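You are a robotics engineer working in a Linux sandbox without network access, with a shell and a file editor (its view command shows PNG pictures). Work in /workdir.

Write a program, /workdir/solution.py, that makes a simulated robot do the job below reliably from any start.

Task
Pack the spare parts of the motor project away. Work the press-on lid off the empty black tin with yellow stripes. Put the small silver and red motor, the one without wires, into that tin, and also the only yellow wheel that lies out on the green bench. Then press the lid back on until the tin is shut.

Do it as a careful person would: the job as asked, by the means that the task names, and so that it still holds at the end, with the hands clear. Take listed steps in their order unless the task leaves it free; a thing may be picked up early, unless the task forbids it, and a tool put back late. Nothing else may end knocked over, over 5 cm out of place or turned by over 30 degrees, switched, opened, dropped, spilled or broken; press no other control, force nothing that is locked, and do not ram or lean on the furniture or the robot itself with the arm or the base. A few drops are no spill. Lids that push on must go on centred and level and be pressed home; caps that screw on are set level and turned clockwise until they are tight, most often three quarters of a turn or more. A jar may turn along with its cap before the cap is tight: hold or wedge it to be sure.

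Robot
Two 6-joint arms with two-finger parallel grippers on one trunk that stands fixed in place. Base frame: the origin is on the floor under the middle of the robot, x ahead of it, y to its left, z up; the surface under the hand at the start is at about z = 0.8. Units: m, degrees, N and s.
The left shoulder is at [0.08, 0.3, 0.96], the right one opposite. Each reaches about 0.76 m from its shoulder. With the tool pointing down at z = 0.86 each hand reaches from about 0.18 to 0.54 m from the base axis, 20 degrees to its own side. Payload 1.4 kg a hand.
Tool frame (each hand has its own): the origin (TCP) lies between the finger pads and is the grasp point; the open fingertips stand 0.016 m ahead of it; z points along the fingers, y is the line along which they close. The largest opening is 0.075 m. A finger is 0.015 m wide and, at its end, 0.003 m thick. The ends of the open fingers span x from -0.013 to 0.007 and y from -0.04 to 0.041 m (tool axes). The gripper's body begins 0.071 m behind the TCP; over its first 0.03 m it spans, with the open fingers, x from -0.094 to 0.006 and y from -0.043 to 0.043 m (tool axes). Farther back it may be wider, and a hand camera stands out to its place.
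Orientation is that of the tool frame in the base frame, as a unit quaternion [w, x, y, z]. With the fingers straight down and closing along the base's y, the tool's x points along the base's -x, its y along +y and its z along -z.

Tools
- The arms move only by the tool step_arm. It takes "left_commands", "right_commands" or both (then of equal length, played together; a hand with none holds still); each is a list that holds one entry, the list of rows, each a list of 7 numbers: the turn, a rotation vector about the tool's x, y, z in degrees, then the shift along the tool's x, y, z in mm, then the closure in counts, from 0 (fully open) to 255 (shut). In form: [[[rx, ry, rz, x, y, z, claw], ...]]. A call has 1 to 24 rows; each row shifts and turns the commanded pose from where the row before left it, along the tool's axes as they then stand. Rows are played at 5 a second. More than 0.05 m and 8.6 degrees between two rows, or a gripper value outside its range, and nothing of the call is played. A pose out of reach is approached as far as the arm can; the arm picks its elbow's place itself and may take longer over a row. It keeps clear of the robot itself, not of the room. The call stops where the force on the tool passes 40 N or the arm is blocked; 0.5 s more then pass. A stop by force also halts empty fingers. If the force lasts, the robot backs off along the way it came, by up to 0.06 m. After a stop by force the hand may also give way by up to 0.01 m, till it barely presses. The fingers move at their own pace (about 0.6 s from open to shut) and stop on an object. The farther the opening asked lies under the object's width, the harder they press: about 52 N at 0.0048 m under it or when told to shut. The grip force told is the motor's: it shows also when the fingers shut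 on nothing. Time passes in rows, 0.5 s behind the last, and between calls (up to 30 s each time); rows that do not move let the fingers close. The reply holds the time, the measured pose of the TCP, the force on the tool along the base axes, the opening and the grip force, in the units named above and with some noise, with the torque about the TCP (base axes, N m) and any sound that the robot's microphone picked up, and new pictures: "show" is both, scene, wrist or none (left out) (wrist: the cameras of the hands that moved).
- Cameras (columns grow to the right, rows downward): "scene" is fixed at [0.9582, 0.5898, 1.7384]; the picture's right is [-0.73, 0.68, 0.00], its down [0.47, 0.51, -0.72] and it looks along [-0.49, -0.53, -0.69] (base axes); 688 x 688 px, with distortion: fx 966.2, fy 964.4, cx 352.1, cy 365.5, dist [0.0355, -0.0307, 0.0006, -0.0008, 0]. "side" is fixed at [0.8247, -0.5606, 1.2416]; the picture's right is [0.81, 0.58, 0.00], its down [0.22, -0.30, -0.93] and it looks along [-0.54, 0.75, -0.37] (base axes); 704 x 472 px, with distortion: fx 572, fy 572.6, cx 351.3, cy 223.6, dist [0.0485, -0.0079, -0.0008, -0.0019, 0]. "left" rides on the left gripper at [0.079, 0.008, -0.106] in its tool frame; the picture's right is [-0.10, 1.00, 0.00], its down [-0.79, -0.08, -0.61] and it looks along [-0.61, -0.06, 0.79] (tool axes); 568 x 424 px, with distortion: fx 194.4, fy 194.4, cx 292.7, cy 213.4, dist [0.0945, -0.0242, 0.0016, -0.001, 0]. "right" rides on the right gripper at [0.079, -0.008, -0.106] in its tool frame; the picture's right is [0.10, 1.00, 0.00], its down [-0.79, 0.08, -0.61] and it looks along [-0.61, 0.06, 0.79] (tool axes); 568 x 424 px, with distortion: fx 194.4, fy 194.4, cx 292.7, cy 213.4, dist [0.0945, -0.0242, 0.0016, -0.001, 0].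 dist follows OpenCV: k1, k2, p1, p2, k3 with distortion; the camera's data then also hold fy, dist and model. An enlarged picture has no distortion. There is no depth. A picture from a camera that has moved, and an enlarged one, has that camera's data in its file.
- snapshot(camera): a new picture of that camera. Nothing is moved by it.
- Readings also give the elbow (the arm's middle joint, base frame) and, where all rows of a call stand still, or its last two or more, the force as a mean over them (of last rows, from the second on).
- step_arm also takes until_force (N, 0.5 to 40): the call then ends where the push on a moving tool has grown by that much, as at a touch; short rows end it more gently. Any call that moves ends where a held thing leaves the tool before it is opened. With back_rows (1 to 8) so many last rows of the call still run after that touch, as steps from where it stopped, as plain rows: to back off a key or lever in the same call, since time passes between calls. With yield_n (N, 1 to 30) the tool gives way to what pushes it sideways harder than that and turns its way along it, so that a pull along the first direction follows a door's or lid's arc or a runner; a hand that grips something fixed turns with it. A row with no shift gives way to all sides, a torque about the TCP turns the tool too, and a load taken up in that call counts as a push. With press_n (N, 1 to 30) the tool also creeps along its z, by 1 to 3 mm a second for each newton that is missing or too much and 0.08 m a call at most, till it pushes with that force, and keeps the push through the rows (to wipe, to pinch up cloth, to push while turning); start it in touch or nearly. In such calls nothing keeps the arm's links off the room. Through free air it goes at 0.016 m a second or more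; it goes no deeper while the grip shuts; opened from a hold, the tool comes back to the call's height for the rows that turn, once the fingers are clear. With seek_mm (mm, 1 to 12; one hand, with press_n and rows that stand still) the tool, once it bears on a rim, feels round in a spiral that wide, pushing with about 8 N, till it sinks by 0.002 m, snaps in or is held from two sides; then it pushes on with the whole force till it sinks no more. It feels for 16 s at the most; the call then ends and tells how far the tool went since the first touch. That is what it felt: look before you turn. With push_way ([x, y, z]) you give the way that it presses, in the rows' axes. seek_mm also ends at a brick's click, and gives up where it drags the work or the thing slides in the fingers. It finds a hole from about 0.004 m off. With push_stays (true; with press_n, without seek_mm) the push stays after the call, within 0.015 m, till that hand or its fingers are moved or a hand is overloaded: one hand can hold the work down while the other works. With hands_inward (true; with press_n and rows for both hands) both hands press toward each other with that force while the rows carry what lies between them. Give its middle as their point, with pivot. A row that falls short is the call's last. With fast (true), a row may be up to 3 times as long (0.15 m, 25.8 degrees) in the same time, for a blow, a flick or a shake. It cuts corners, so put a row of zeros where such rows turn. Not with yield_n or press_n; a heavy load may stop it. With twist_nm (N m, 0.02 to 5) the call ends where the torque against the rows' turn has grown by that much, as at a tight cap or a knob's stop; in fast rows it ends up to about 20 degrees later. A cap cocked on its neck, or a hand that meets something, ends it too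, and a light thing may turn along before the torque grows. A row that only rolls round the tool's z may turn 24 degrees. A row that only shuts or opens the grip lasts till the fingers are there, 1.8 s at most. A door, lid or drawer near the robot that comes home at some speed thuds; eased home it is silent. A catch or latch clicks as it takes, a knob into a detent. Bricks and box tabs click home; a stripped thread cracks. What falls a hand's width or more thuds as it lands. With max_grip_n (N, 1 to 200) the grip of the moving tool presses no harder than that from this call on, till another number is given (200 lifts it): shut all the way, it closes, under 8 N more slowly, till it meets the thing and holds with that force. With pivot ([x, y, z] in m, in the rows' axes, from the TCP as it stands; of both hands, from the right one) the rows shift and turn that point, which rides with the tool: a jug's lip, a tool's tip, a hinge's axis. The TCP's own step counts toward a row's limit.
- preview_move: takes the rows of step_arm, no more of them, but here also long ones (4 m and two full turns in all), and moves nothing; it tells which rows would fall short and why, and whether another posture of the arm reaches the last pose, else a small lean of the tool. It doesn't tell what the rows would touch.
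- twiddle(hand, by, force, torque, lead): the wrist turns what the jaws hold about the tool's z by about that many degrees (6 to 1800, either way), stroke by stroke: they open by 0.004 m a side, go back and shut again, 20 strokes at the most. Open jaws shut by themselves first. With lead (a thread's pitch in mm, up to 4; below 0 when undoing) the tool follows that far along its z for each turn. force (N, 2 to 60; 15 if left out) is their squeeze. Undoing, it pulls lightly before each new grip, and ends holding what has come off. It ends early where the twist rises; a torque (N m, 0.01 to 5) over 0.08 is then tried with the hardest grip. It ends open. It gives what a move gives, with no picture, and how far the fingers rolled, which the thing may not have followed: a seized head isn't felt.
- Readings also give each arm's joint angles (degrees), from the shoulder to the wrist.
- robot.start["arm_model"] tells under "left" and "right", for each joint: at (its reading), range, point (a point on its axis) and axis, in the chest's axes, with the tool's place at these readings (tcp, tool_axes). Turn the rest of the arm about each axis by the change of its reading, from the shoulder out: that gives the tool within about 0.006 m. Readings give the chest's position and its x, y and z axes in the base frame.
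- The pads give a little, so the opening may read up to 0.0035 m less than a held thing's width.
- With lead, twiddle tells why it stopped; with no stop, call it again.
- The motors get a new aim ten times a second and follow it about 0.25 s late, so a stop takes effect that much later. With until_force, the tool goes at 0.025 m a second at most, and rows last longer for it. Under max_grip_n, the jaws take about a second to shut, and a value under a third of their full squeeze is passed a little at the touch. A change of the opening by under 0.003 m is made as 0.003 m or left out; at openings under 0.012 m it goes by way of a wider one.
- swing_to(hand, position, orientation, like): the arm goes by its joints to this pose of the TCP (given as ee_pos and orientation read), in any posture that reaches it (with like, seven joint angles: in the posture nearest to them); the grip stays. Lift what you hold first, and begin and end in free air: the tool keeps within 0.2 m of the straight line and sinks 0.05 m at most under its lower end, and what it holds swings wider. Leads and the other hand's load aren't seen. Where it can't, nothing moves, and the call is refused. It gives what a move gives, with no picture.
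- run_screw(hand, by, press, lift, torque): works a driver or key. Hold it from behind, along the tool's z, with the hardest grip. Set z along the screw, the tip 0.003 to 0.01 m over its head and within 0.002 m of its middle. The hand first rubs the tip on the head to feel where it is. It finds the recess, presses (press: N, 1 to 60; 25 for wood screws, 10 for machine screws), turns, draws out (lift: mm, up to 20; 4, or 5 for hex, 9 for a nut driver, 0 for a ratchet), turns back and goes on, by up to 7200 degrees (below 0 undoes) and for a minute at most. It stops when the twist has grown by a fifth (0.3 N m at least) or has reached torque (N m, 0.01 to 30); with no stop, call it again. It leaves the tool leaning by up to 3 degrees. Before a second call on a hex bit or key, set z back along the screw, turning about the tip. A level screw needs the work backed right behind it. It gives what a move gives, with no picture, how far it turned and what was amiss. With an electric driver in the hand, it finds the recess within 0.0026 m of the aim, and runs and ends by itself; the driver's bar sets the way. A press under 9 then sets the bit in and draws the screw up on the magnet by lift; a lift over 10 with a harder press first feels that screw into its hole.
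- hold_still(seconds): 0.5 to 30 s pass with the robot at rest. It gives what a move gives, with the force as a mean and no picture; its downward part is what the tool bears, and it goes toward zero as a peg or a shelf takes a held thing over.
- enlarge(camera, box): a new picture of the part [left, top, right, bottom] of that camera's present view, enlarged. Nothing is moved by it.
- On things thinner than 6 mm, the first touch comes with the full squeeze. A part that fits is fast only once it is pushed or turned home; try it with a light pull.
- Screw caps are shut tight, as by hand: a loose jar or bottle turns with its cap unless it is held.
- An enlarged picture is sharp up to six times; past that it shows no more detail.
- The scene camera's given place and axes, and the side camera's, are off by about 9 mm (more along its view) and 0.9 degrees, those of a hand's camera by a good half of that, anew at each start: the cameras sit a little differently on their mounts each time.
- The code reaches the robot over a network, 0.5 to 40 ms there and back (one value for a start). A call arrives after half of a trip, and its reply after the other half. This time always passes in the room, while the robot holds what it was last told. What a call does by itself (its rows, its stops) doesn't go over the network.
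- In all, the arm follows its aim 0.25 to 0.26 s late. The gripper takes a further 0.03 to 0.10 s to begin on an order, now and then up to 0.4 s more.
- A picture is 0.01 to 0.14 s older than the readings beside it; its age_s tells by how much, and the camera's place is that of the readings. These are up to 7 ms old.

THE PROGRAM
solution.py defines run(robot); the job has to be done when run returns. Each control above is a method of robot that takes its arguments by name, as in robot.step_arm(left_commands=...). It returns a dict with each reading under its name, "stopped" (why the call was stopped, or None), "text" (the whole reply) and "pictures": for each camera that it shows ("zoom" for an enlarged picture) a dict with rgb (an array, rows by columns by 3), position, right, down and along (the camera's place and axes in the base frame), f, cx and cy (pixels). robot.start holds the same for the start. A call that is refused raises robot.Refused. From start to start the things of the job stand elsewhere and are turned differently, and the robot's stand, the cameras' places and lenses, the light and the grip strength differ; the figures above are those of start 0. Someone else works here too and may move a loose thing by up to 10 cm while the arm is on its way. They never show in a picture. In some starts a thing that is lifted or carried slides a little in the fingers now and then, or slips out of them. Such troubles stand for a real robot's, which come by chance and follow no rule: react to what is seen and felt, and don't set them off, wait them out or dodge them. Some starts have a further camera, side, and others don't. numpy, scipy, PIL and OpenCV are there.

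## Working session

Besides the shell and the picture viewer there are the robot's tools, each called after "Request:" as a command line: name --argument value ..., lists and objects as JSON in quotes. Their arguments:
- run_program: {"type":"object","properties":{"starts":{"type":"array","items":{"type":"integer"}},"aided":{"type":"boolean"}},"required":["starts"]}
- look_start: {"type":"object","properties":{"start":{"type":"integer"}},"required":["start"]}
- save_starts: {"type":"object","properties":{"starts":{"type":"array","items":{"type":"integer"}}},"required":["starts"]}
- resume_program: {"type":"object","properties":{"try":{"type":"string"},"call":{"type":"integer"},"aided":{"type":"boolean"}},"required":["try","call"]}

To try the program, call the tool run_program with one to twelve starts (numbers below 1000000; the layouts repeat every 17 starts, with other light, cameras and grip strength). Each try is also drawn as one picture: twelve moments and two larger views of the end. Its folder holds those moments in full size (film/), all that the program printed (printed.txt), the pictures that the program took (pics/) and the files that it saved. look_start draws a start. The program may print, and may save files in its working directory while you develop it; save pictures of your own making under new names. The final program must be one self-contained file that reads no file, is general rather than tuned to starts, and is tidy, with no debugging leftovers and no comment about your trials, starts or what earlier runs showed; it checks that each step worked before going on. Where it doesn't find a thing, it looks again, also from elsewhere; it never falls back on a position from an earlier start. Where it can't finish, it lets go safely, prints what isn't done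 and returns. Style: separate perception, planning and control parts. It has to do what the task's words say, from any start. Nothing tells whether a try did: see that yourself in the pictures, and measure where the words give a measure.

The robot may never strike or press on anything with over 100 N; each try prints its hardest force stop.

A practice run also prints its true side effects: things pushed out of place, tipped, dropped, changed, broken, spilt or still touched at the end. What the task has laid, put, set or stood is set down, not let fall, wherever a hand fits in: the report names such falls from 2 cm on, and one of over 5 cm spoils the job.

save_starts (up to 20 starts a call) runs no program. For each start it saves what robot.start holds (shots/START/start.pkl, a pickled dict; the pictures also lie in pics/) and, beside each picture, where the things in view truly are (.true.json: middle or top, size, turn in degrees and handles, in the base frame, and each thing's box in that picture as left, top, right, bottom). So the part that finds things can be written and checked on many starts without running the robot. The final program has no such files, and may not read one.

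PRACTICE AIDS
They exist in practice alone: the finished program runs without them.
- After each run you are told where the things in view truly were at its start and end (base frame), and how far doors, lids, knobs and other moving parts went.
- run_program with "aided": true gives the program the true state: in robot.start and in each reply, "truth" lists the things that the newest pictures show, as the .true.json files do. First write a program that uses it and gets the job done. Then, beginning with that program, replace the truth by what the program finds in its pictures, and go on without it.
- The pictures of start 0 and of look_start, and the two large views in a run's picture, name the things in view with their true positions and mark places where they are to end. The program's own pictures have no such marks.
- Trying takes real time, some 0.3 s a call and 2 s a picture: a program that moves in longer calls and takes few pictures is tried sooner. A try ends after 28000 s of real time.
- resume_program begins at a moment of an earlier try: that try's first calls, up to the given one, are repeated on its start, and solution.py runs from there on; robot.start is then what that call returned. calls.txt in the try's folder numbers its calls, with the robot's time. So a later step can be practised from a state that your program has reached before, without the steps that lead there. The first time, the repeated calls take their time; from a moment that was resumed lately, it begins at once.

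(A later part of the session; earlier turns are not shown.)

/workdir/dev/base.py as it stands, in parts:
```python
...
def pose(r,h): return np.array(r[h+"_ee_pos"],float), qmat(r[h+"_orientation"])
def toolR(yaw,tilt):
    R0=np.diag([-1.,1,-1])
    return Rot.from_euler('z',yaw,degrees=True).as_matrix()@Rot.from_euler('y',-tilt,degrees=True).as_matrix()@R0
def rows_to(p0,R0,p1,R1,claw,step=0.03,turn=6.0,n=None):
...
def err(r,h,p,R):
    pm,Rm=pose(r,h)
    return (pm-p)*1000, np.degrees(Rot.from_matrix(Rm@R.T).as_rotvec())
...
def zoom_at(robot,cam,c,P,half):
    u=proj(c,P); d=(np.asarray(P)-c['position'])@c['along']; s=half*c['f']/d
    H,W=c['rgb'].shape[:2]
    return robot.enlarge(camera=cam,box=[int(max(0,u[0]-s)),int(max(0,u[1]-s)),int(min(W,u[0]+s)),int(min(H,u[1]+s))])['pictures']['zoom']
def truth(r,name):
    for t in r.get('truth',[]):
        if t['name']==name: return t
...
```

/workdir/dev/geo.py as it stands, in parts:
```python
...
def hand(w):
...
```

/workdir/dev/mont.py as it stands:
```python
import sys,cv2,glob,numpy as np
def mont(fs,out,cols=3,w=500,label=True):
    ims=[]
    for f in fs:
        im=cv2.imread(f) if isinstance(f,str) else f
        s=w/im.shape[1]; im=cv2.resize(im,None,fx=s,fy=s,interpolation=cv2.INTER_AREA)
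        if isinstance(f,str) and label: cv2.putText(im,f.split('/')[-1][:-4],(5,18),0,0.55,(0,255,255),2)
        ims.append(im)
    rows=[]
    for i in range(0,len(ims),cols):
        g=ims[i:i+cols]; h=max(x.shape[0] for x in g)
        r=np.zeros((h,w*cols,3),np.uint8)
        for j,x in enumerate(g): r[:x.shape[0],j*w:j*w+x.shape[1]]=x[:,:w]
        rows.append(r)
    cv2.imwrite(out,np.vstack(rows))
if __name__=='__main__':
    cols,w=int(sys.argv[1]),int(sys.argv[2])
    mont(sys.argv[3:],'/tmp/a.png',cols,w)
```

```bash
cd /workdir; cat > dev/ik.py <<'E'
def ik(h,p,R):
    s=1 if h=='left' else -1
    W=p-0.1662*R[:,2]-0.044*R[:,0]-np.array([0.06,0.3*s,0.96])
    az=np.arctan2(W[1],W[0]); u=np.array([np.cos(az),np.sin(az),0]); v=np.array([-u[1],u[0],0]); z=R[:,2]
    pitch=np.arctan2(z@u,z[2])%(2*np.pi)
    j5=np.degrees(np.arcsin(z@v))
    a5=-np.cos(pitch)*u+np.sin(pitch)*np.array([0,0,1.])
    roll=np.degrees(np.arctan2(np.cross(a5,-R[:,0])@(-z),a5@(-R[:,0])))
    r=np.hypot(W[0],W[1])-0.02-0.074*np.sin(pitch); hz=W[2]-0.074*np.cos(pitch)
    d=np.hypot(r,hz); c=(d*d-0.264**2-0.2522**2)/(2*0.264*0.2522)
    if c>1: return None,-50*(c-1)-20
    e=np.arccos(c); j2=np.arctan2(r,hz)-np.arctan2(0.2522*np.sin(e),0.264+0.2522*np.cos(e))
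    j2,j3=np.degrees(j2),np.degrees(e)+13.75; j4=np.degrees(pitch)-j2-j3
    m=min(88-abs(j4),88-abs(j5)-8,118-abs(roll),(j3-13.75-25)*0.7,175-j3)
    return np.array([np.degrees(az),j2,j3,j4,j5,roll]),m
E
cat > dev/s2.py <<'E'
from geo import *
exec(open('/workdir/dev/ik.py').read())
print(ik('right',np.array([0.4504, -0.2498, 0.9976]),toolR(40,45)),ik('right',np.array([0.4332,-0.0986,0.929]),toolR(-42,-15)))
A=hand(71);B=hand(75)
def Hpose(yaw,t,s):
    R=toolR(0,t); P=(A-[0,0,16])@R.T; h=max(14,12-P[:,2].min()); 
    return h,P+[s*np.sign(t),0,h]
tins=[(0.455,0.015),(0.416,-0.048),(0.468,0.175),(0.398,0.161),(0.393,-0.05),(0.338,0.078),(0.377,0.163),(0.481,0.085),(0.436,-0.019)]
fam={}
for tH,s in ((-45,5),(-50,5),(-55,5),(55,-8),(60,-8)):
    h,P=Hpose(0,tH,s); T=cKDTree(P)
    for tL in (-43,-25,-10,0,10,20,35,50):
        cl={}
        for d in range(-180,180,15):
            Q=(B-[0,0,16])@toolR(d,tL).T+[0,0,72]
            c=T.query(Q,distance_upper_bound=40)[0].min()
            if c>=7: cl[d]=int(min(c,40))
        if cl:
            res=[]
            for t in tins:
                best=(-99,)
                for H,L in (('right','left'),('left','right')):
                    for y in range(-180,180,5):
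                        R=toolR(y,tH); mH=ik(H,np.array([*t,0.8+h/1000])-0.016*R[:,2],R)[1]
                        if mH<best[0]: continue
                        for d in cl:
                            R=toolR(y+d,tL); m=min(mH,ik(L,np.array([*t,0.872])-0.016*R[:,2],R)[1])
                            if m>best[0]: best=(int(m),L[0],d)
                res.append(best)
            print('tH',tH,'h',int(h),'tL',tL,{k:v for k,v in cl.items() if k>=0 or k==-180},'\n      ',' '.join('%d%s%d'%b for b in res))
E
cd dev; time python3 s2.py
```

```text
(array([ -0.944 ,   1.766 , 106.2119,  34.9566,  27.6056,  31.5277]), np.float64(47.2232959960098)) (array([ 18.2689,  48.6071,  51.2909,  87.6713,  12.9881, -59.406 ]), np.float64(0.3287088628158017))
tH -45 h 34 tL -43 {-180: 17, 165: 10} 
       11r-165 7r-165 -4l-180 10l165 7l165 2r-165 11l165 10l165 10r-165
tH -45 h 34 tL 50 {0: 16, 15: 9} 
       25r15 34l15 20r-15 36r-15 35l15 36r15 36r0 27r0 27l15
tH -50 h 43 tL -43 {-180: 12} 
       0r-180 -1l-180 -1l-180 3r-180 -3l-180 -6r-180 0r-180 3l-180 -2l-180
tH -50 h 43 tL 50 {0: 11} 
       26r0 30l0 14r0 32r0 30l0 31r0 32r0 26r0 27l0
tH 55 h 27 tL -43 {0: 7} 
       25l0 30r0 19l0 37l0 34r0 37l0 37l0 25l0 25r0
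tH 60 h 39 tL -43 {0: 8} 
       25l0 30r0 24l0 37l0 34r0 37l0 37l0 25l0 25r0
tH 60 h 39 tL -25 {0: 7} 
       20l0 28r0 24l0 33l0 28r0 34l0 34l0 23l0 24r0
tH 60 h 39 tL 50 {-180: 9} 
       31l-180 32r-180 23l-180 31l-180 33r-180 34l-180 32l-180 30l-180 32r-180
real	0m7.446s
user	0m7.349s
sys	0m0.115s
```

```bash
cd /workdir; cat > dev/arm.py <<'E'
class Arm:
    def __init__(s,robot,h):
        s.robot=robot; s.h=h; s.r=robot.start; s.p,s.R=pose(s.r,h); s.claw=0
    def step(s,rows,**k):
        s.r=s.robot.step_arm(**{s.h+'_commands':[rows]},**k); return s.r
    def go(s,p,R,claw=None,hold=1,step=0.03,turn=6,**k):
        if claw is not None: s.claw=claw
        p=np.array(p,float)
        rows=rows_to(s.p,s.R,p,R,s.claw,step,turn)+[[0,0,0,0,0,0,s.claw]]*hold
        while len(rows)>24: s.step(rows[:24]); rows=rows[24:]
        s.step(rows,**k); s.p,s.R=p,R
        if s.r['stopped']: print('STOP',s.r['stopped'])
        return s.r
    def meas(s): return pose(s.r,s.h)
    def settle(s,p,R,n=6,tol=0.0004,verbose=False):
        for i in range(n):
            pm,Rm=s.meas(); e=p-pm; rv=Rot.from_matrix(R@Rm.T).as_rotvec()
            if verbose: print('   settle',e*1000,np.degrees(rv))
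            if np.abs(e).max()<tol: break
            s.go(s.p+e,Rot.from_rotvec(rv*0.7).as_matrix()@s.R,hold=0)
def tipto(P,R): return np.array(P,float)-0.016*R[:,2]
E
cat > dev/e3.py <<'E'
def run(robot):
    A=Arm(robot,'right')
    for yaw,t in ((0,0),(0,45)):
        R=toolR(yaw,t); P=tipto([0.44,-0.28,0.815],R)
        A.go(P+[0,0,.06],R,255); A.go(P,R); A.settle(P,R,verbose=True)
        for i in range(14):
            r=A.go(A.p-[0,0,0.005],A.R,hold=3); e=err(r,'right',A.p,A.R)
            print(t,r['right_ee_pos'],e[0].round(1),e[1].round(1),r['right_mean force'],r['right_wrist_torque'])
            if r['right_mean force'][2]>28 or r['stopped']: break
        print(r['right_joint angles'],ik('right',A.p,A.R)[0])
        A.go(P+[0,0,.06],R)
E
cat dev/base.py dev/ik.py dev/arm.py dev/e3.py > solution.py
```

```text
(no output)
```

Request:
run_program --starts '[0]'

```text
start 0: the program ran to its end; ended at 44 s after 38 calls; force stops 0; side effects: none; picture: runs/005_start0/film.png
truly, at the start (base frame, m): empty wax polish tin middle [0.455, 0.015, 0.835], turned -75.0 degrees; spare motor middle [0.515, -0.152, 0.808], turned -90.0 degrees; push-on toy wheel middle [0.524, 0.12, 0.803], turned -104.0 degrees; lolly stick middle [0.603, 0.425, 0.801], turned -92.0 degrees; white motor lead middle [0.664, -0.252, 0.809]; wood offcut middle [0.63, -0.44, 0.805], turned -75.0 degrees; lolly stick middle [0.625, 0.44, 0.801], turned -87.0 degrees; lid middle [0.455, 0.015, 0.873], turned -75.0 degrees; wired motor middle [0.675, -0.223, 0.808], turned 90.0 degrees; blue motor lead middle [0.683, -0.256, 0.809]; hot glue stick middle [0.679, 0.381, 0.803], turned -171.0 degrees; hot glue stick middle [0.696, 0.365, 0.803], turned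 177.0 degrees; sawn pine block middle [0.7, -0.385, 0.81], turned 5.0 degrees; wood offcut middle [0.615, -0.53, 0.805], turned -35.0 degrees; hot glue stick middle [0.717, 0.37, 0.803], turned 4.0 degrees; ringed propeller middle [0.669, -0.083, 0.816], turned -90.0 degrees
truly, at the end (base frame, m): empty wax polish tin middle [0.455, 0.015, 0.835], turned -75.0 degrees; spare motor middle [0.515, -0.152, 0.808], turned -90.0 degrees; push-on toy wheel middle [0.524, 0.12, 0.803], turned -104.0 degrees; white motor lead middle [0.664, -0.252, 0.809]; lolly stick middle [0.603, 0.425, 0.801], turned -92.0 degrees; wired motor middle [0.675, -0.223, 0.808], turned 90.0 degrees; blue motor lead middle [0.683, -0.256, 0.809]; wood offcut middle [0.63, -0.44, 0.805], turned -75.0 degrees; lolly stick middle [0.625, 0.44, 0.801], turned -87.0 degrees; lid middle [0.455, 0.015, 0.873], turned -75.0 degrees; sawn pine block middle [0.7, -0.385, 0.81], turned 5.0 degrees; hot glue stick middle [0.679, 0.381, 0.803], turned -171.0 degrees; ringed propeller middle [0.669, -0.083, 0.816], turned -90.0 degrees; wood offcut middle [0.615, -0.53, 0.805], turned -35.0 degrees; hot glue stick middle [0.696, 0.365, 0.803], turned 177.0 degrees; black push-in terminal middle [0.757, -0.291, 0.809], turned to 0.0 degrees (shut 0.0, open 90.0)
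truly, parts that move: black push-in terminal turns from 0 (shut) to 90 (open) degrees: 0 at the start, 0 to 0 on the way, 0 at the end; red push-in terminal turns from 0 (shut) to 90 (open) degrees: 0 at the start, 0 to 0 on the way, 0 at the end
. ] [-1.5, 0.01, 1.45] [0.03, 0.0, -0.01]
0 [0.4414, -0.2792, 0.825] [3.3 1.3 6. ] [ 0.4 -0.9  0. ] [0.21, -0.09, 1.9] [0.03, 0.07, 0.0]
0 [0.4416, -0.2792, 0.8197] [3.5 1.3 5.7] [ 0.4 -0.8  0. ] [0.2, 0.04, 1.62] [0.04, 0.03, 0.02]
0 [0.4417, -0.2794, 0.8151] [3.6 1.1 6.1] [ 0.4 -0.9  0. ] [-0.6, -0.22, 2.69] [0.03, -0.06, 0.01]
0 [0.4421, -0.2794, 0.8147] [ 4.   1.1 10.7] [ 0.4 -0.9  0. ] [2.94, 0.26, 5.17] [0.0, 0.01, -0.01]
0 [0.442, -0.2797, 0.8142] [ 3.9  0.8 15.2] [ 0.4 -1.  -0.1] [3.82, 0.35, 7.44] [0.0, 0.04, 0.0]
0 [0.442, -0.2798, 0.8139] [ 3.9  0.7 19.9] [ 0.4 -1.  -0.1] [4.38, 0.32, 9.55] [-0.02, 0.07, 0.0]
0 [0.442, -0.2795, 0.8136] [ 3.9  1.  24.6] [ 0.4 -1.   0. ] [3.87, -0.03, 12.01] [0.01, 0.0, 0.02]
0 [0.442, -0.2795, 0.8133] [ 3.9  1.  29.3] [ 0.4 -1.   0. ] [3.85, 0.31, 13.75] [-0.01, 0.07, 0.0]
0 [0.4421, -0.2798, 0.8129] [ 4.   0.7 33.9] [ 0.4 -1.  -0.1] [3.02, 0.19, 16.36] [-0.01, 0.03, 0.01]
0 [0.4421, -0.2799, 0.8124] [ 4.   0.6 38.4] [ 0.4 -1.  -0.1] [1.46, 0.47, 17.43] [-0.01, -0.01, 0.02]
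0 [0.442, -0.2799, 0.812] [ 3.9  0.6 43. ] [ 0.4 -1.  -0.1] [1.8, 0.35, 19.74] [-0.03, 0.03, 0.02]
0 [0.442, -0.28, 0.8116] [ 3.9  0.5 47.6] [ 0.4 -1.  -0.1] [1.33, 0.36, 21.4] [-0.04, 0.07, -0.03]
0 [0.4421, -0.2801, 0.8114] [ 4.   0.4 52.4] [ 0.4 -1.  -0.1] [0.37, 0.12, 23.25] [-0.05, 0.06, 0.0]
[2.7, 41.7, 0.0, 86.6, 51.3, 90.0, 2.8] [ 2.7901 47.6266 89.6341 43.3998 -0.3693 -2.7924]
   settle [-2.0137 -0.3    -4.0863] [-0.3176  0.2838 -0.1315]
   settle [-0.1137  0.1     0.6137] [-0.2554  0.134   0.0182]
   settle [0.8863 0.3    1.1137] [ 0.1059 -0.0776  0.0439]
   settle [0.8863 0.3    1.1137] [ 0.062  -0.0776  0.1497]
   settle [0.8863 0.1    1.0137] [ 0.1059 -0.0776  0.0439]
   settle [0.9863 0.3    1.1137] [ 0.1059 -0.3332  0.0439]
45 [0.4294, -0.28, 0.8233] [-0.8 -0.8  1.1] [ 0.   0.5 -0.2] [-2.41, -0.43, 1.91] [0.03, 0.04, 0.05]
45 [0.4301, -0.2797, 0.8218] [-0.1 -0.5  4.6] [ 0.   0.4 -0.2] [-3.36, -1.04, 5.68] [0.05, 0.12, 0.01]
45 [0.43, -0.2797, 0.8213] [-0.2 -0.5  9.1] [-0.   0.3 -0.3] [-6.23, -0.96, 11.67] [0.02, 0.25, 0.03]
45 [0.43, -0.2803, 0.8208] [-0.2 -1.1 13.6] [-0.  -0.2 -0.3] [-11.27, -0.4, 19.13] [-0.04, 0.35, 0.01]
45 [0.4299, -0.2807, 0.8202] [-0.3 -1.5 18. ] [-0.  -0.5 -0.3] [-15.38, -0.75, 24.2] [-0.04, 0.44, -0.03]
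45 [0.4296, -0.2806, 0.8186] [-0.6 -1.4 21.4] [-0.3 -0.7 -0.3] [-19.9, -0.66, 29.53] [-0.04, 0.5, -0.03]
[4.2, 12.1, 0.0, 144.2, -22.0, 93.3, 2.7] [  4.2312  17.3191 144.5077 -26.8525  -3.0092  -2.8103]
```

```bash
cd /workdir; cat runs/005_start0/printed.txt
```

```text
   settle [-2.4 -0.3 -6. ] [-0.4584  0.8021  0.    ]
   settle [-0.2  0.3  1. ] [0.     0.1146 0.    ]
   settle [0.  0.3 0.8] [-0.1146  0.      0.    ]
   settle [0.1 0.3 0.8] [0. 0. 0.]
   settle [0.3 0.3 0.7] [0. 0. 0.]
   settle [ 0.3 -1.4  0.7] [0. 0. 0.]
0 [0.4404, -0.2796, 0.8291] [2.3 0.9 5.1] [ 0.4 -0.8  0. ] [-1.5, 0.01, 1.45] [0.03, 0.0, -0.01]
0 [0.4414, -0.2792, 0.825] [3.3 1.3 6. ] [ 0.4 -0.9  0. ] [0.21, -0.09, 1.9] [0.03, 0.07, 0.0]
0 [0.4416, -0.2792, 0.8197] [3.5 1.3 5.7] [ 0.4 -0.8  0. ] [0.2, 0.04, 1.62] [0.04, 0.03, 0.02]
0 [0.4417, -0.2794, 0.8151] [3.6 1.1 6.1] [ 0.4 -0.9  0. ] [-0.6, -0.22, 2.69] [0.03, -0.06, 0.01]
0 [0.4421, -0.2794, 0.8147] [ 4.   1.1 10.7] [ 0.4 -0.9  0. ] [2.94, 0.26, 5.17] [0.0, 0.01, -0.01]
0 [0.442, -0.2797, 0.8142] [ 3.9  0.8 15.2] [ 0.4 -1.  -0.1] [3.82, 0.35, 7.44] [0.0, 0.04, 0.0]
0 [0.442, -0.2798, 0.8139] [ 3.9  0.7 19.9] [ 0.4 -1.  -0.1] [4.38, 0.32, 9.55] [-0.02, 0.07, 0.0]
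0 [0.442, -0.2795, 0.8136] [ 3.9  1.  24.6] [ 0.4 -1.   0. ] [3.87, -0.03, 12.01] [0.01, 0.0, 0.02]
0 [0.442, -0.2795, 0.8133] [ 3.9  1.  29.3] [ 0.4 -1.   0. ] [3.85, 0.31, 13.75] [-0.01, 0.07, 0.0]
0 [0.4421, -0.2798, 0.8129] [ 4.   0.7 33.9] [ 0.4 -1.  -0.1] [3.02, 0.19, 16.36] [-0.01, 0.03, 0.01]
0 [0.4421, -0.2799, 0.8124] [ 4.   0.6 38.4] [ 0.4 -1.  -0.1] [1.46, 0.47, 17.43] [-0.01, -0.01, 0.02]
0 [0.442, -0.2799, 0.812] [ 3.9  0.6 43. ] [ 0.4 -1.  -0.1] [1.8, 0.35, 19.74] [-0.03, 0.03, 0.02]
0 [0.442, -0.28, 0.8116] [ 3.9  0.5 47.6] [ 0.4 -1.  -0.1] [1.33, 0.36, 21.4] [-0.04, 0.07, -0.03]
0 [0.4421, -0.2801, 0.8114] [ 4.   0.4 52.4] [ 0.4 -1.  -0.1] [0.37, 0.12, 23.25] [-0.05, 0.06, 0.0]
[2.7, 41.7, 0.0, 86.6, 51.3, 90.0, 2.8] [ 2.7901 47.6266 89.6341 43.3998 -0.3693 -2.7924]
   settle [-2.0137 -0.3    -4.0863] [-0.3176  0.2838 -0.1315]
   settle [-0.1137  0.1     0.6137] [-0.2554  0.134   0.0182]
   settle [0.8863 0.3    1.1137] [ 0.1059 -0.0776  0.0439]
   settle [0.8863 0.3    1.1137] [ 0.062  -0.0776  0.1497]
   settle [0.8863 0.1    1.0137] [ 0.1059 -0.0776  0.0439]
   settle [0.9863 0.3    1.1137] [ 0.1059 -0.3332  0.0439]
45 [0.4294, -0.28, 0.8233] [-0.8 -0.8  1.1] [ 0.   0.5 -0.2] [-2.41, -0.43, 1.91] [0.03, 0.04, 0.05]
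45 [0.4301, -0.2797, 0.8218] [-0.1 -0.5  4.6] [ 0.   0.4 -0.2] [-3.36, -1.04, 5.68] [0.05, 0.12, 0.01]
45 [0.43, -0.2797, 0.8213] [-0.2 -0.5  9.1] [-0.   0.3 -0.3] [-6.23, -0.96, 11.67] [0.02, 0.25, 0.03]
45 [0.43, -0.2803, 0.8208] [-0.2 -1.1 13.6] [-0.  -0.2 -0.3] [-11.27, -0.4, 19.13] [-0.04, 0.35, 0.01]
45 [0.4299, -0.2807, 0.8202] [-0.3 -1.5 18. ] [-0.  -0.5 -0.3] [-15.38, -0.75, 24.2] [-0.04, 0.44, -0.03]
45 [0.4296, -0.2806, 0.8186] [-0.6 -1.4 21.4] [-0.3 -0.7 -0.3] [-19.9, -0.66, 29.53] [-0.04, 0.5, -0.03]
[4.2, 12.1, 0.0, 144.2, -22.0, 93.3, 2.7] [  4.2312  17.3191 144.5077 -26.8525  -3.0092  -2.8103]
```

```bash
cd /workdir; cat > dev/e4.py <<'E'
def run(robot):
    S=robot.start['pictures']; T=np.array(truth(robot.start,'empty wax polish tin')['centre']); 
    A=Arm(robot,'left'); R=toolR(-55,0)
    top=np.array([T[0],T[1],0.875])
    A.go(A.p+[0,0,0.05],A.R)
    P=tipto(top+[0,0,0.02],R); A.go(P+[0,0,.02],R); A.go(P,R); A.settle(P,R)
    robot.enlarge(camera='left',box=[200,150,400,300])
    for k in range(18):
        P=tipto(top+[0,0,0.008-0.0015*k],R); A.go(P+(A.p-A.meas()[0]),R); A.settle(P,R,n=3,tol=0.0007)
        r=A.go(A.p,A.R,85,hold=4,max_grip_n=12)
        print(k,round(r['left_ee_pos'][2]-0.016,4),r['left_width'],r['left_finger_force'],r['left_mean force'],[(t['centre'],t['tilt']) for t in r.get('truth',[]) if t['name'] in('lid','empty wax polish tin')])
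        w=r['left_width']
        if w>0.055:
            zoom_at(robot,'side',S['side'],top,0.05); robot.enlarge(camera='left',box=[200,150,400,300])
        A.go(A.p,A.R,0,hold=2)
        if w>0.055 and k>2 and r['left_ee_pos'][2]-0.016<0.858: break
    A.go(A.p+[0,0,0.05],A.R)
E
cat dev/base.py dev/ik.py dev/arm.py dev/e4.py > solution.py
```

```text
(no output)
```

Request:
run_program --starts '[4]' --aided true

```text
start 4: the program ran to its end; ended at 91 s after 74 calls; force stops 1, the hardest at 68 N; side effects: tin wax tipped; tin wax was pushed out of place; picture: runs/006_start4/film.png
truly, at the start (base frame, m): empty wax polish tin middle [0.389, 0.058, 0.835], turned 91.0 degrees; spare motor middle [0.415, -0.152, 0.808], turned -90.0 degrees; push-on toy wheel middle [0.403, 0.174, 0.803], turned -45.0 degrees; red spare motor shaft middle [0.415, -0.171, 0.807], turned to 0.0 degrees (shut 0.0, open 360.0); white motor lead middle [0.564, -0.252, 0.809]; lolly stick middle [0.503, 0.425, 0.801], turned -92.0 degrees; blue motor lead middle [0.583, -0.256, 0.809]; wood offcut middle [0.53, -0.44, 0.805], turned -75.0 degrees; wired motor middle [0.575, -0.223, 0.808], turned 90.0 degrees; lolly stick middle [0.525, 0.44, 0.801], turned -87.0 degrees; hot glue stick middle [0.579, 0.381, 0.803], turned -171.0 degrees; hot glue stick middle [0.596, 0.365, 0.803], turned 177.0 degrees; sawn pine block middle [0.6, -0.385, 0.81], turned 5.0 degrees; lid middle [0.389, 0.058, 0.873], turned 91.0 degrees; hot glue stick middle [0.617, 0.37, 0.803], turned 4.0 degrees; wood offcut middle [0.515, -0.53, 0.805], turned -35.0 degrees
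truly, at the end (base frame, m): empty wax polish tin middle [0.366, 0.098, 0.836], turned 94.0 degrees; spare motor middle [0.415, -0.152, 0.808], turned -90.0 degrees; push-on toy wheel middle [0.403, 0.174, 0.803], turned -45.0 degrees; lid middle [0.404, 0.101, 0.836], turned 94.0 degrees; red spare motor shaft middle [0.415, -0.171, 0.807], turned to 0.0 degrees (shut 0.0, open 360.0); white motor lead middle [0.564, -0.252, 0.809]; toy phone bottle middle [0.568, -0.003, 0.81], turned 87.0 degrees; blue motor lead middle [0.583, -0.256, 0.809]; wood offcut middle [0.53, -0.44, 0.805], turned -75.0 degrees; wired motor middle [0.575, -0.223, 0.808], turned 90.0 degrees; stalked bottle cap middle [0.571, -0.064, 0.81], turned 89.0 degrees; sawn pine block middle [0.6, -0.385, 0.81], turned 5.0 degrees; ringed propeller middle [0.569, -0.083, 0.816], turned -90.0 degrees; wood offcut middle [0.515, -0.53, 0.805], turned -35.0 degrees; red push-in terminal middle [0.657, -0.309, 0.809], turned to 0.0 degrees (shut 0.0, open 90.0); black push-in terminal middle [0.657, -0.291, 0.809], turned to 0.0 degrees (shut 0.0, open 90.0)
truly, parts that move: red spare motor shaft turns from 0 (shut) to 360 (open) degrees: 0 at the start, 0 to 0 on the way, 0 at the end; red push-in terminal turns from 0 (shut) to 90 (open) degrees: 0 at the start, 0 to 0 on the way, 0 at the end; black push-in terminal turns from 0 (shut) to 90 (open) degrees: 0 at the start, 0 to 0 on the way, 0 at the end; pinwheel pin turns from 0 (shut) to 360 (open) degrees: 0 at the start, 0 to 0 on the way, 0 at the end
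0 0.8811 0.0513 0.0 [0.82, -0.62, 0.43] [([0.389, 0.058, 0.835], 0), ([0.389, 0.058, 0.873], 0)]
1 0.8812 0.051 0.1 [-1.19, 1.05, -0.65] [([0.389, 0.058, 0.835], 0), ([0.389, 0.058, 0.873], 0)]
2 0.8781 0.051 0.1 [1.03, -0.68, 0.28] [([0.389, 0.058, 0.835], 0), ([0.389, 0.058, 0.873], 0)]
3 0.8782 0.0513 0.1 [-0.47, 0.64, -0.35] [([0.389, 0.058, 0.835], 0), ([0.389, 0.058, 0.873], 0)]
4 0.8778 0.0513 0.0 [-3.63, 2.68, -0.28] [([0.389, 0.058, 0.835], 0), ([0.389, 0.058, 0.873], 0)]
5 0.8766 0.0495 0.1 [0.52, -0.22, 3.86] [([0.39, 0.058, 0.835], 0), ([0.39, 0.058, 0.873], 0)]
6 0.8767 0.0516 5.1 [-2.57, -0.57, 8.51] [([0.39, 0.058, 0.835], 0), ([0.39, 0.058, 0.873], 0)]
7 0.8761 0.0507 8.7 [-2.28, -0.25, 15.25] [([0.39, 0.058, 0.835], 0), ([0.39, 0.058, 0.873], 0)]
8 0.8676 0.0723 7.9 [1.85, 3.33, 17.65] [([0.409, 0.072, 0.849], 32), ([0.426, 0.082, 0.881], 32)]
9 0.8753 0.0504 1.0 [-0.86, 0.45, 24.78] [([0.385, 0.057, 0.835], 0), ([0.385, 0.057, 0.873], 0)]
STOP stopped in row 1 (left hand): the force on the tool passed its limit at 68 N (the readings are from after the stop); the commanded pose is now the measured one
10 0.804 0.0678 0.0 [2.12, 0.49, 21.84] [([0.366, 0.098, 0.836], 90), ([0.404, 0.101, 0.836], 90)]
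```

```bash
cd /workdir; cat runs/006_start4/printed.txt; ls runs/006_start4/pics/*zoom.png | wc -l
```

```text
0 0.8811 0.0513 0.0 [0.82, -0.62, 0.43] [([0.389, 0.058, 0.835], 0), ([0.389, 0.058, 0.873], 0)]
1 0.8812 0.051 0.1 [-1.19, 1.05, -0.65] [([0.389, 0.058, 0.835], 0), ([0.389, 0.058, 0.873], 0)]
2 0.8781 0.051 0.1 [1.03, -0.68, 0.28] [([0.389, 0.058, 0.835], 0), ([0.389, 0.058, 0.873], 0)]
3 0.8782 0.0513 0.1 [-0.47, 0.64, -0.35] [([0.389, 0.058, 0.835], 0), ([0.389, 0.058, 0.873], 0)]
4 0.8778 0.0513 0.0 [-3.63, 2.68, -0.28] [([0.389, 0.058, 0.835], 0), ([0.389, 0.058, 0.873], 0)]
5 0.8766 0.0495 0.1 [0.52, -0.22, 3.86] [([0.39, 0.058, 0.835], 0), ([0.39, 0.058, 0.873], 0)]
6 0.8767 0.0516 5.1 [-2.57, -0.57, 8.51] [([0.39, 0.058, 0.835], 0), ([0.39, 0.058, 0.873], 0)]
7 0.8761 0.0507 8.7 [-2.28, -0.25, 15.25] [([0.39, 0.058, 0.835], 0), ([0.39, 0.058, 0.873], 0)]
8 0.8676 0.0723 7.9 [1.85, 3.33, 17.65] [([0.409, 0.072, 0.849], 32), ([0.426, 0.082, 0.881], 32)]
9 0.8753 0.0504 1.0 [-0.86, 0.45, 24.78] [([0.385, 0.057, 0.835], 0), ([0.385, 0.057, 0.873], 0)]
STOP stopped in row 1 (left hand): the force on the tool passed its limit at 68 N (the readings are from after the stop); the commanded pose is now the measured one
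10 0.804 0.0678 0.0 [2.12, 0.49, 21.84] [([0.366, 0.098, 0.836], 90), ([0.404, 0.101, 0.836], 90)]
5
```

```bash
cd /workdir; python3 dev/mont.py 2 600 $(ls runs/006_start4/pics/*zoom.png | head -3) runs/006_start4/film/05*.png
```

```text
(no output)
```

View /tmp/a.png

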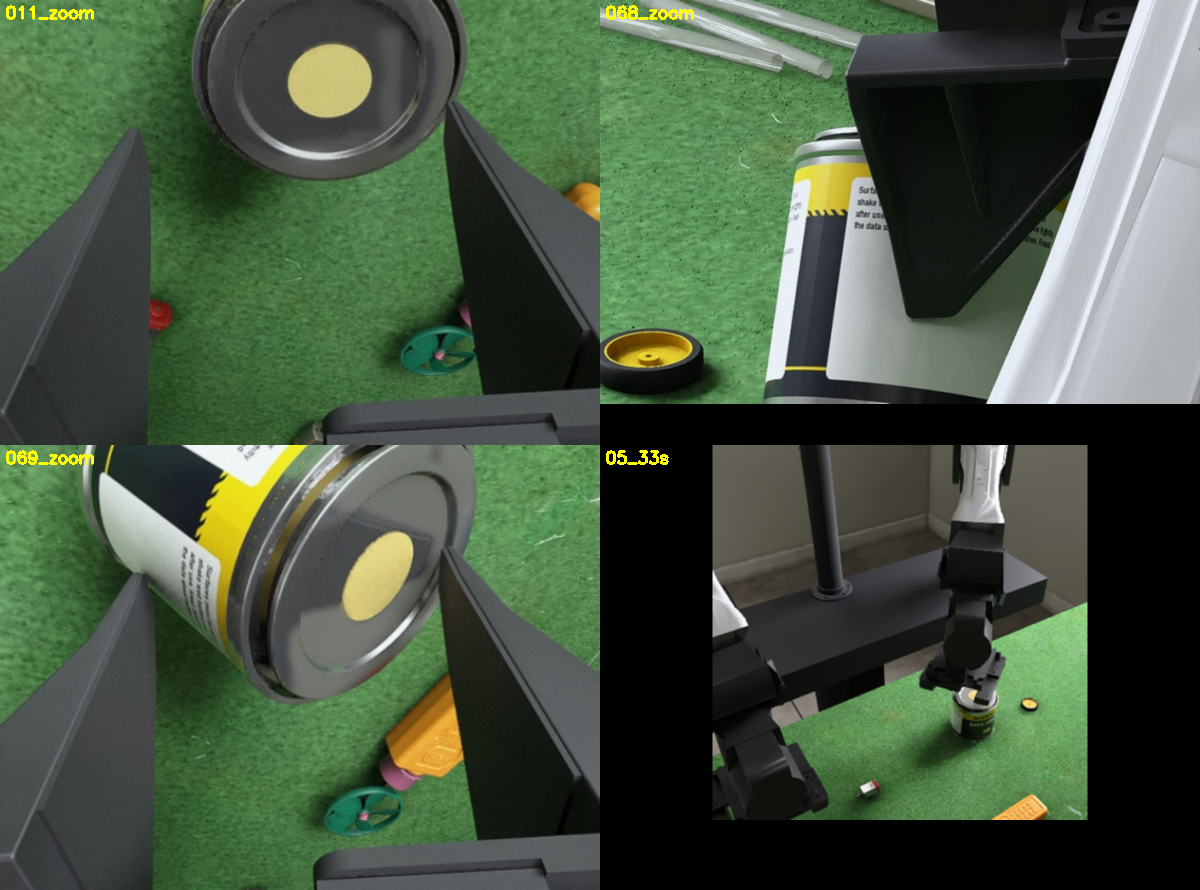

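```bash
cd /workdir; cat > dev/e5.py <<'E'
def best(h,tip,t,yaws):
    c=[(ik(h,tipto(tip(y),toolR(y,t)),toolR(y,t))[1],y) for y in yaws]
    return max(c)
def run(robot):
    S=robot.start['pictures']; g=lambda n:np.array(truth(robot.start,n)['centre']); T=g('empty wax polish tin')
    data={'T':T,'shots':[],'start':robot.start}
    arms={h:Arm(robot,h) for h in ('left','right')}
    def shot(A,tag,P,half,claw=None):
        r=A.go(A.p,A.R,claw,hold=2,show='wrist'); c=r['pictures'][A.h]
        z=zoom_at(robot,A.h,c,P,half) if P is not None else robot.enlarge(camera=A.h,box=[215,160,375,260])['pictures']['zoom']
        data['shots'].append(dict(tag=tag,h=A.h,pose=pose(r,A.h),w=r[A.h+'_width'],q=r[A.h+'_joint angles'],full=c,zoom=z))
    d=lambda y:np.array([np.cos(np.radians(y)),np.sin(np.radians(y)),0])
    top=np.array([T[0],T[1],0.875])
    for h,A in arms.items():
        home=(A.p+[0,0,0.07],A.R)
        shot(A,'f_open',None,0,0); shot(A,'f_mid',None,0,200); A.go(*home,0)
        obj=g('spare motor' if h=='right' else 'push-on toy wheel')
        ys=range(-90,91,10)
        m,y=best(h,lambda y:obj+[0,0,.06]-0.02*d(y),15,[70,80,90] if h=='right' else ys)
        R=toolR(y,15)
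        if np.linalg.norm((obj-T)[:2])>0.14:
            P=tipto(obj+[0,0,.06]-0.02*d(y),R); A.go(P+[0,0,.06],R); A.go(P,R); shot(A,'obj',obj,0.04); A.go(P+[0,0,.06],R)
        poses=[('a',25,0.05,0.04),('d',48,0.02,0.0)] if h=='right' else [('a',25,0.05,0.04),('b',0,0.025,0.0),('c',-25,0.025,0.0)]
        for tag,t,up,back in poses:
            m,y=best(h,lambda y:top+[0,0,up]-back*d(y),t,range(40,100,10) if tag=='c' else ys)
            if m<3: continue
            R=toolR(y,t); P=tipto(top+[0,0,up]-back*d(y),R)
            A.go(P+[0,0,.03],R); A.go(P,R); shot(A,tag,T+[0,0,.01],0.068); A.go(P+[0,0,.03],R)
        A.go(*home)
    pickle.dump(data,open('data.pkl','wb'))
E
cat dev/base.py dev/ik.py dev/arm.py dev/e5.py > solution.py
```

```text
(no output)
```

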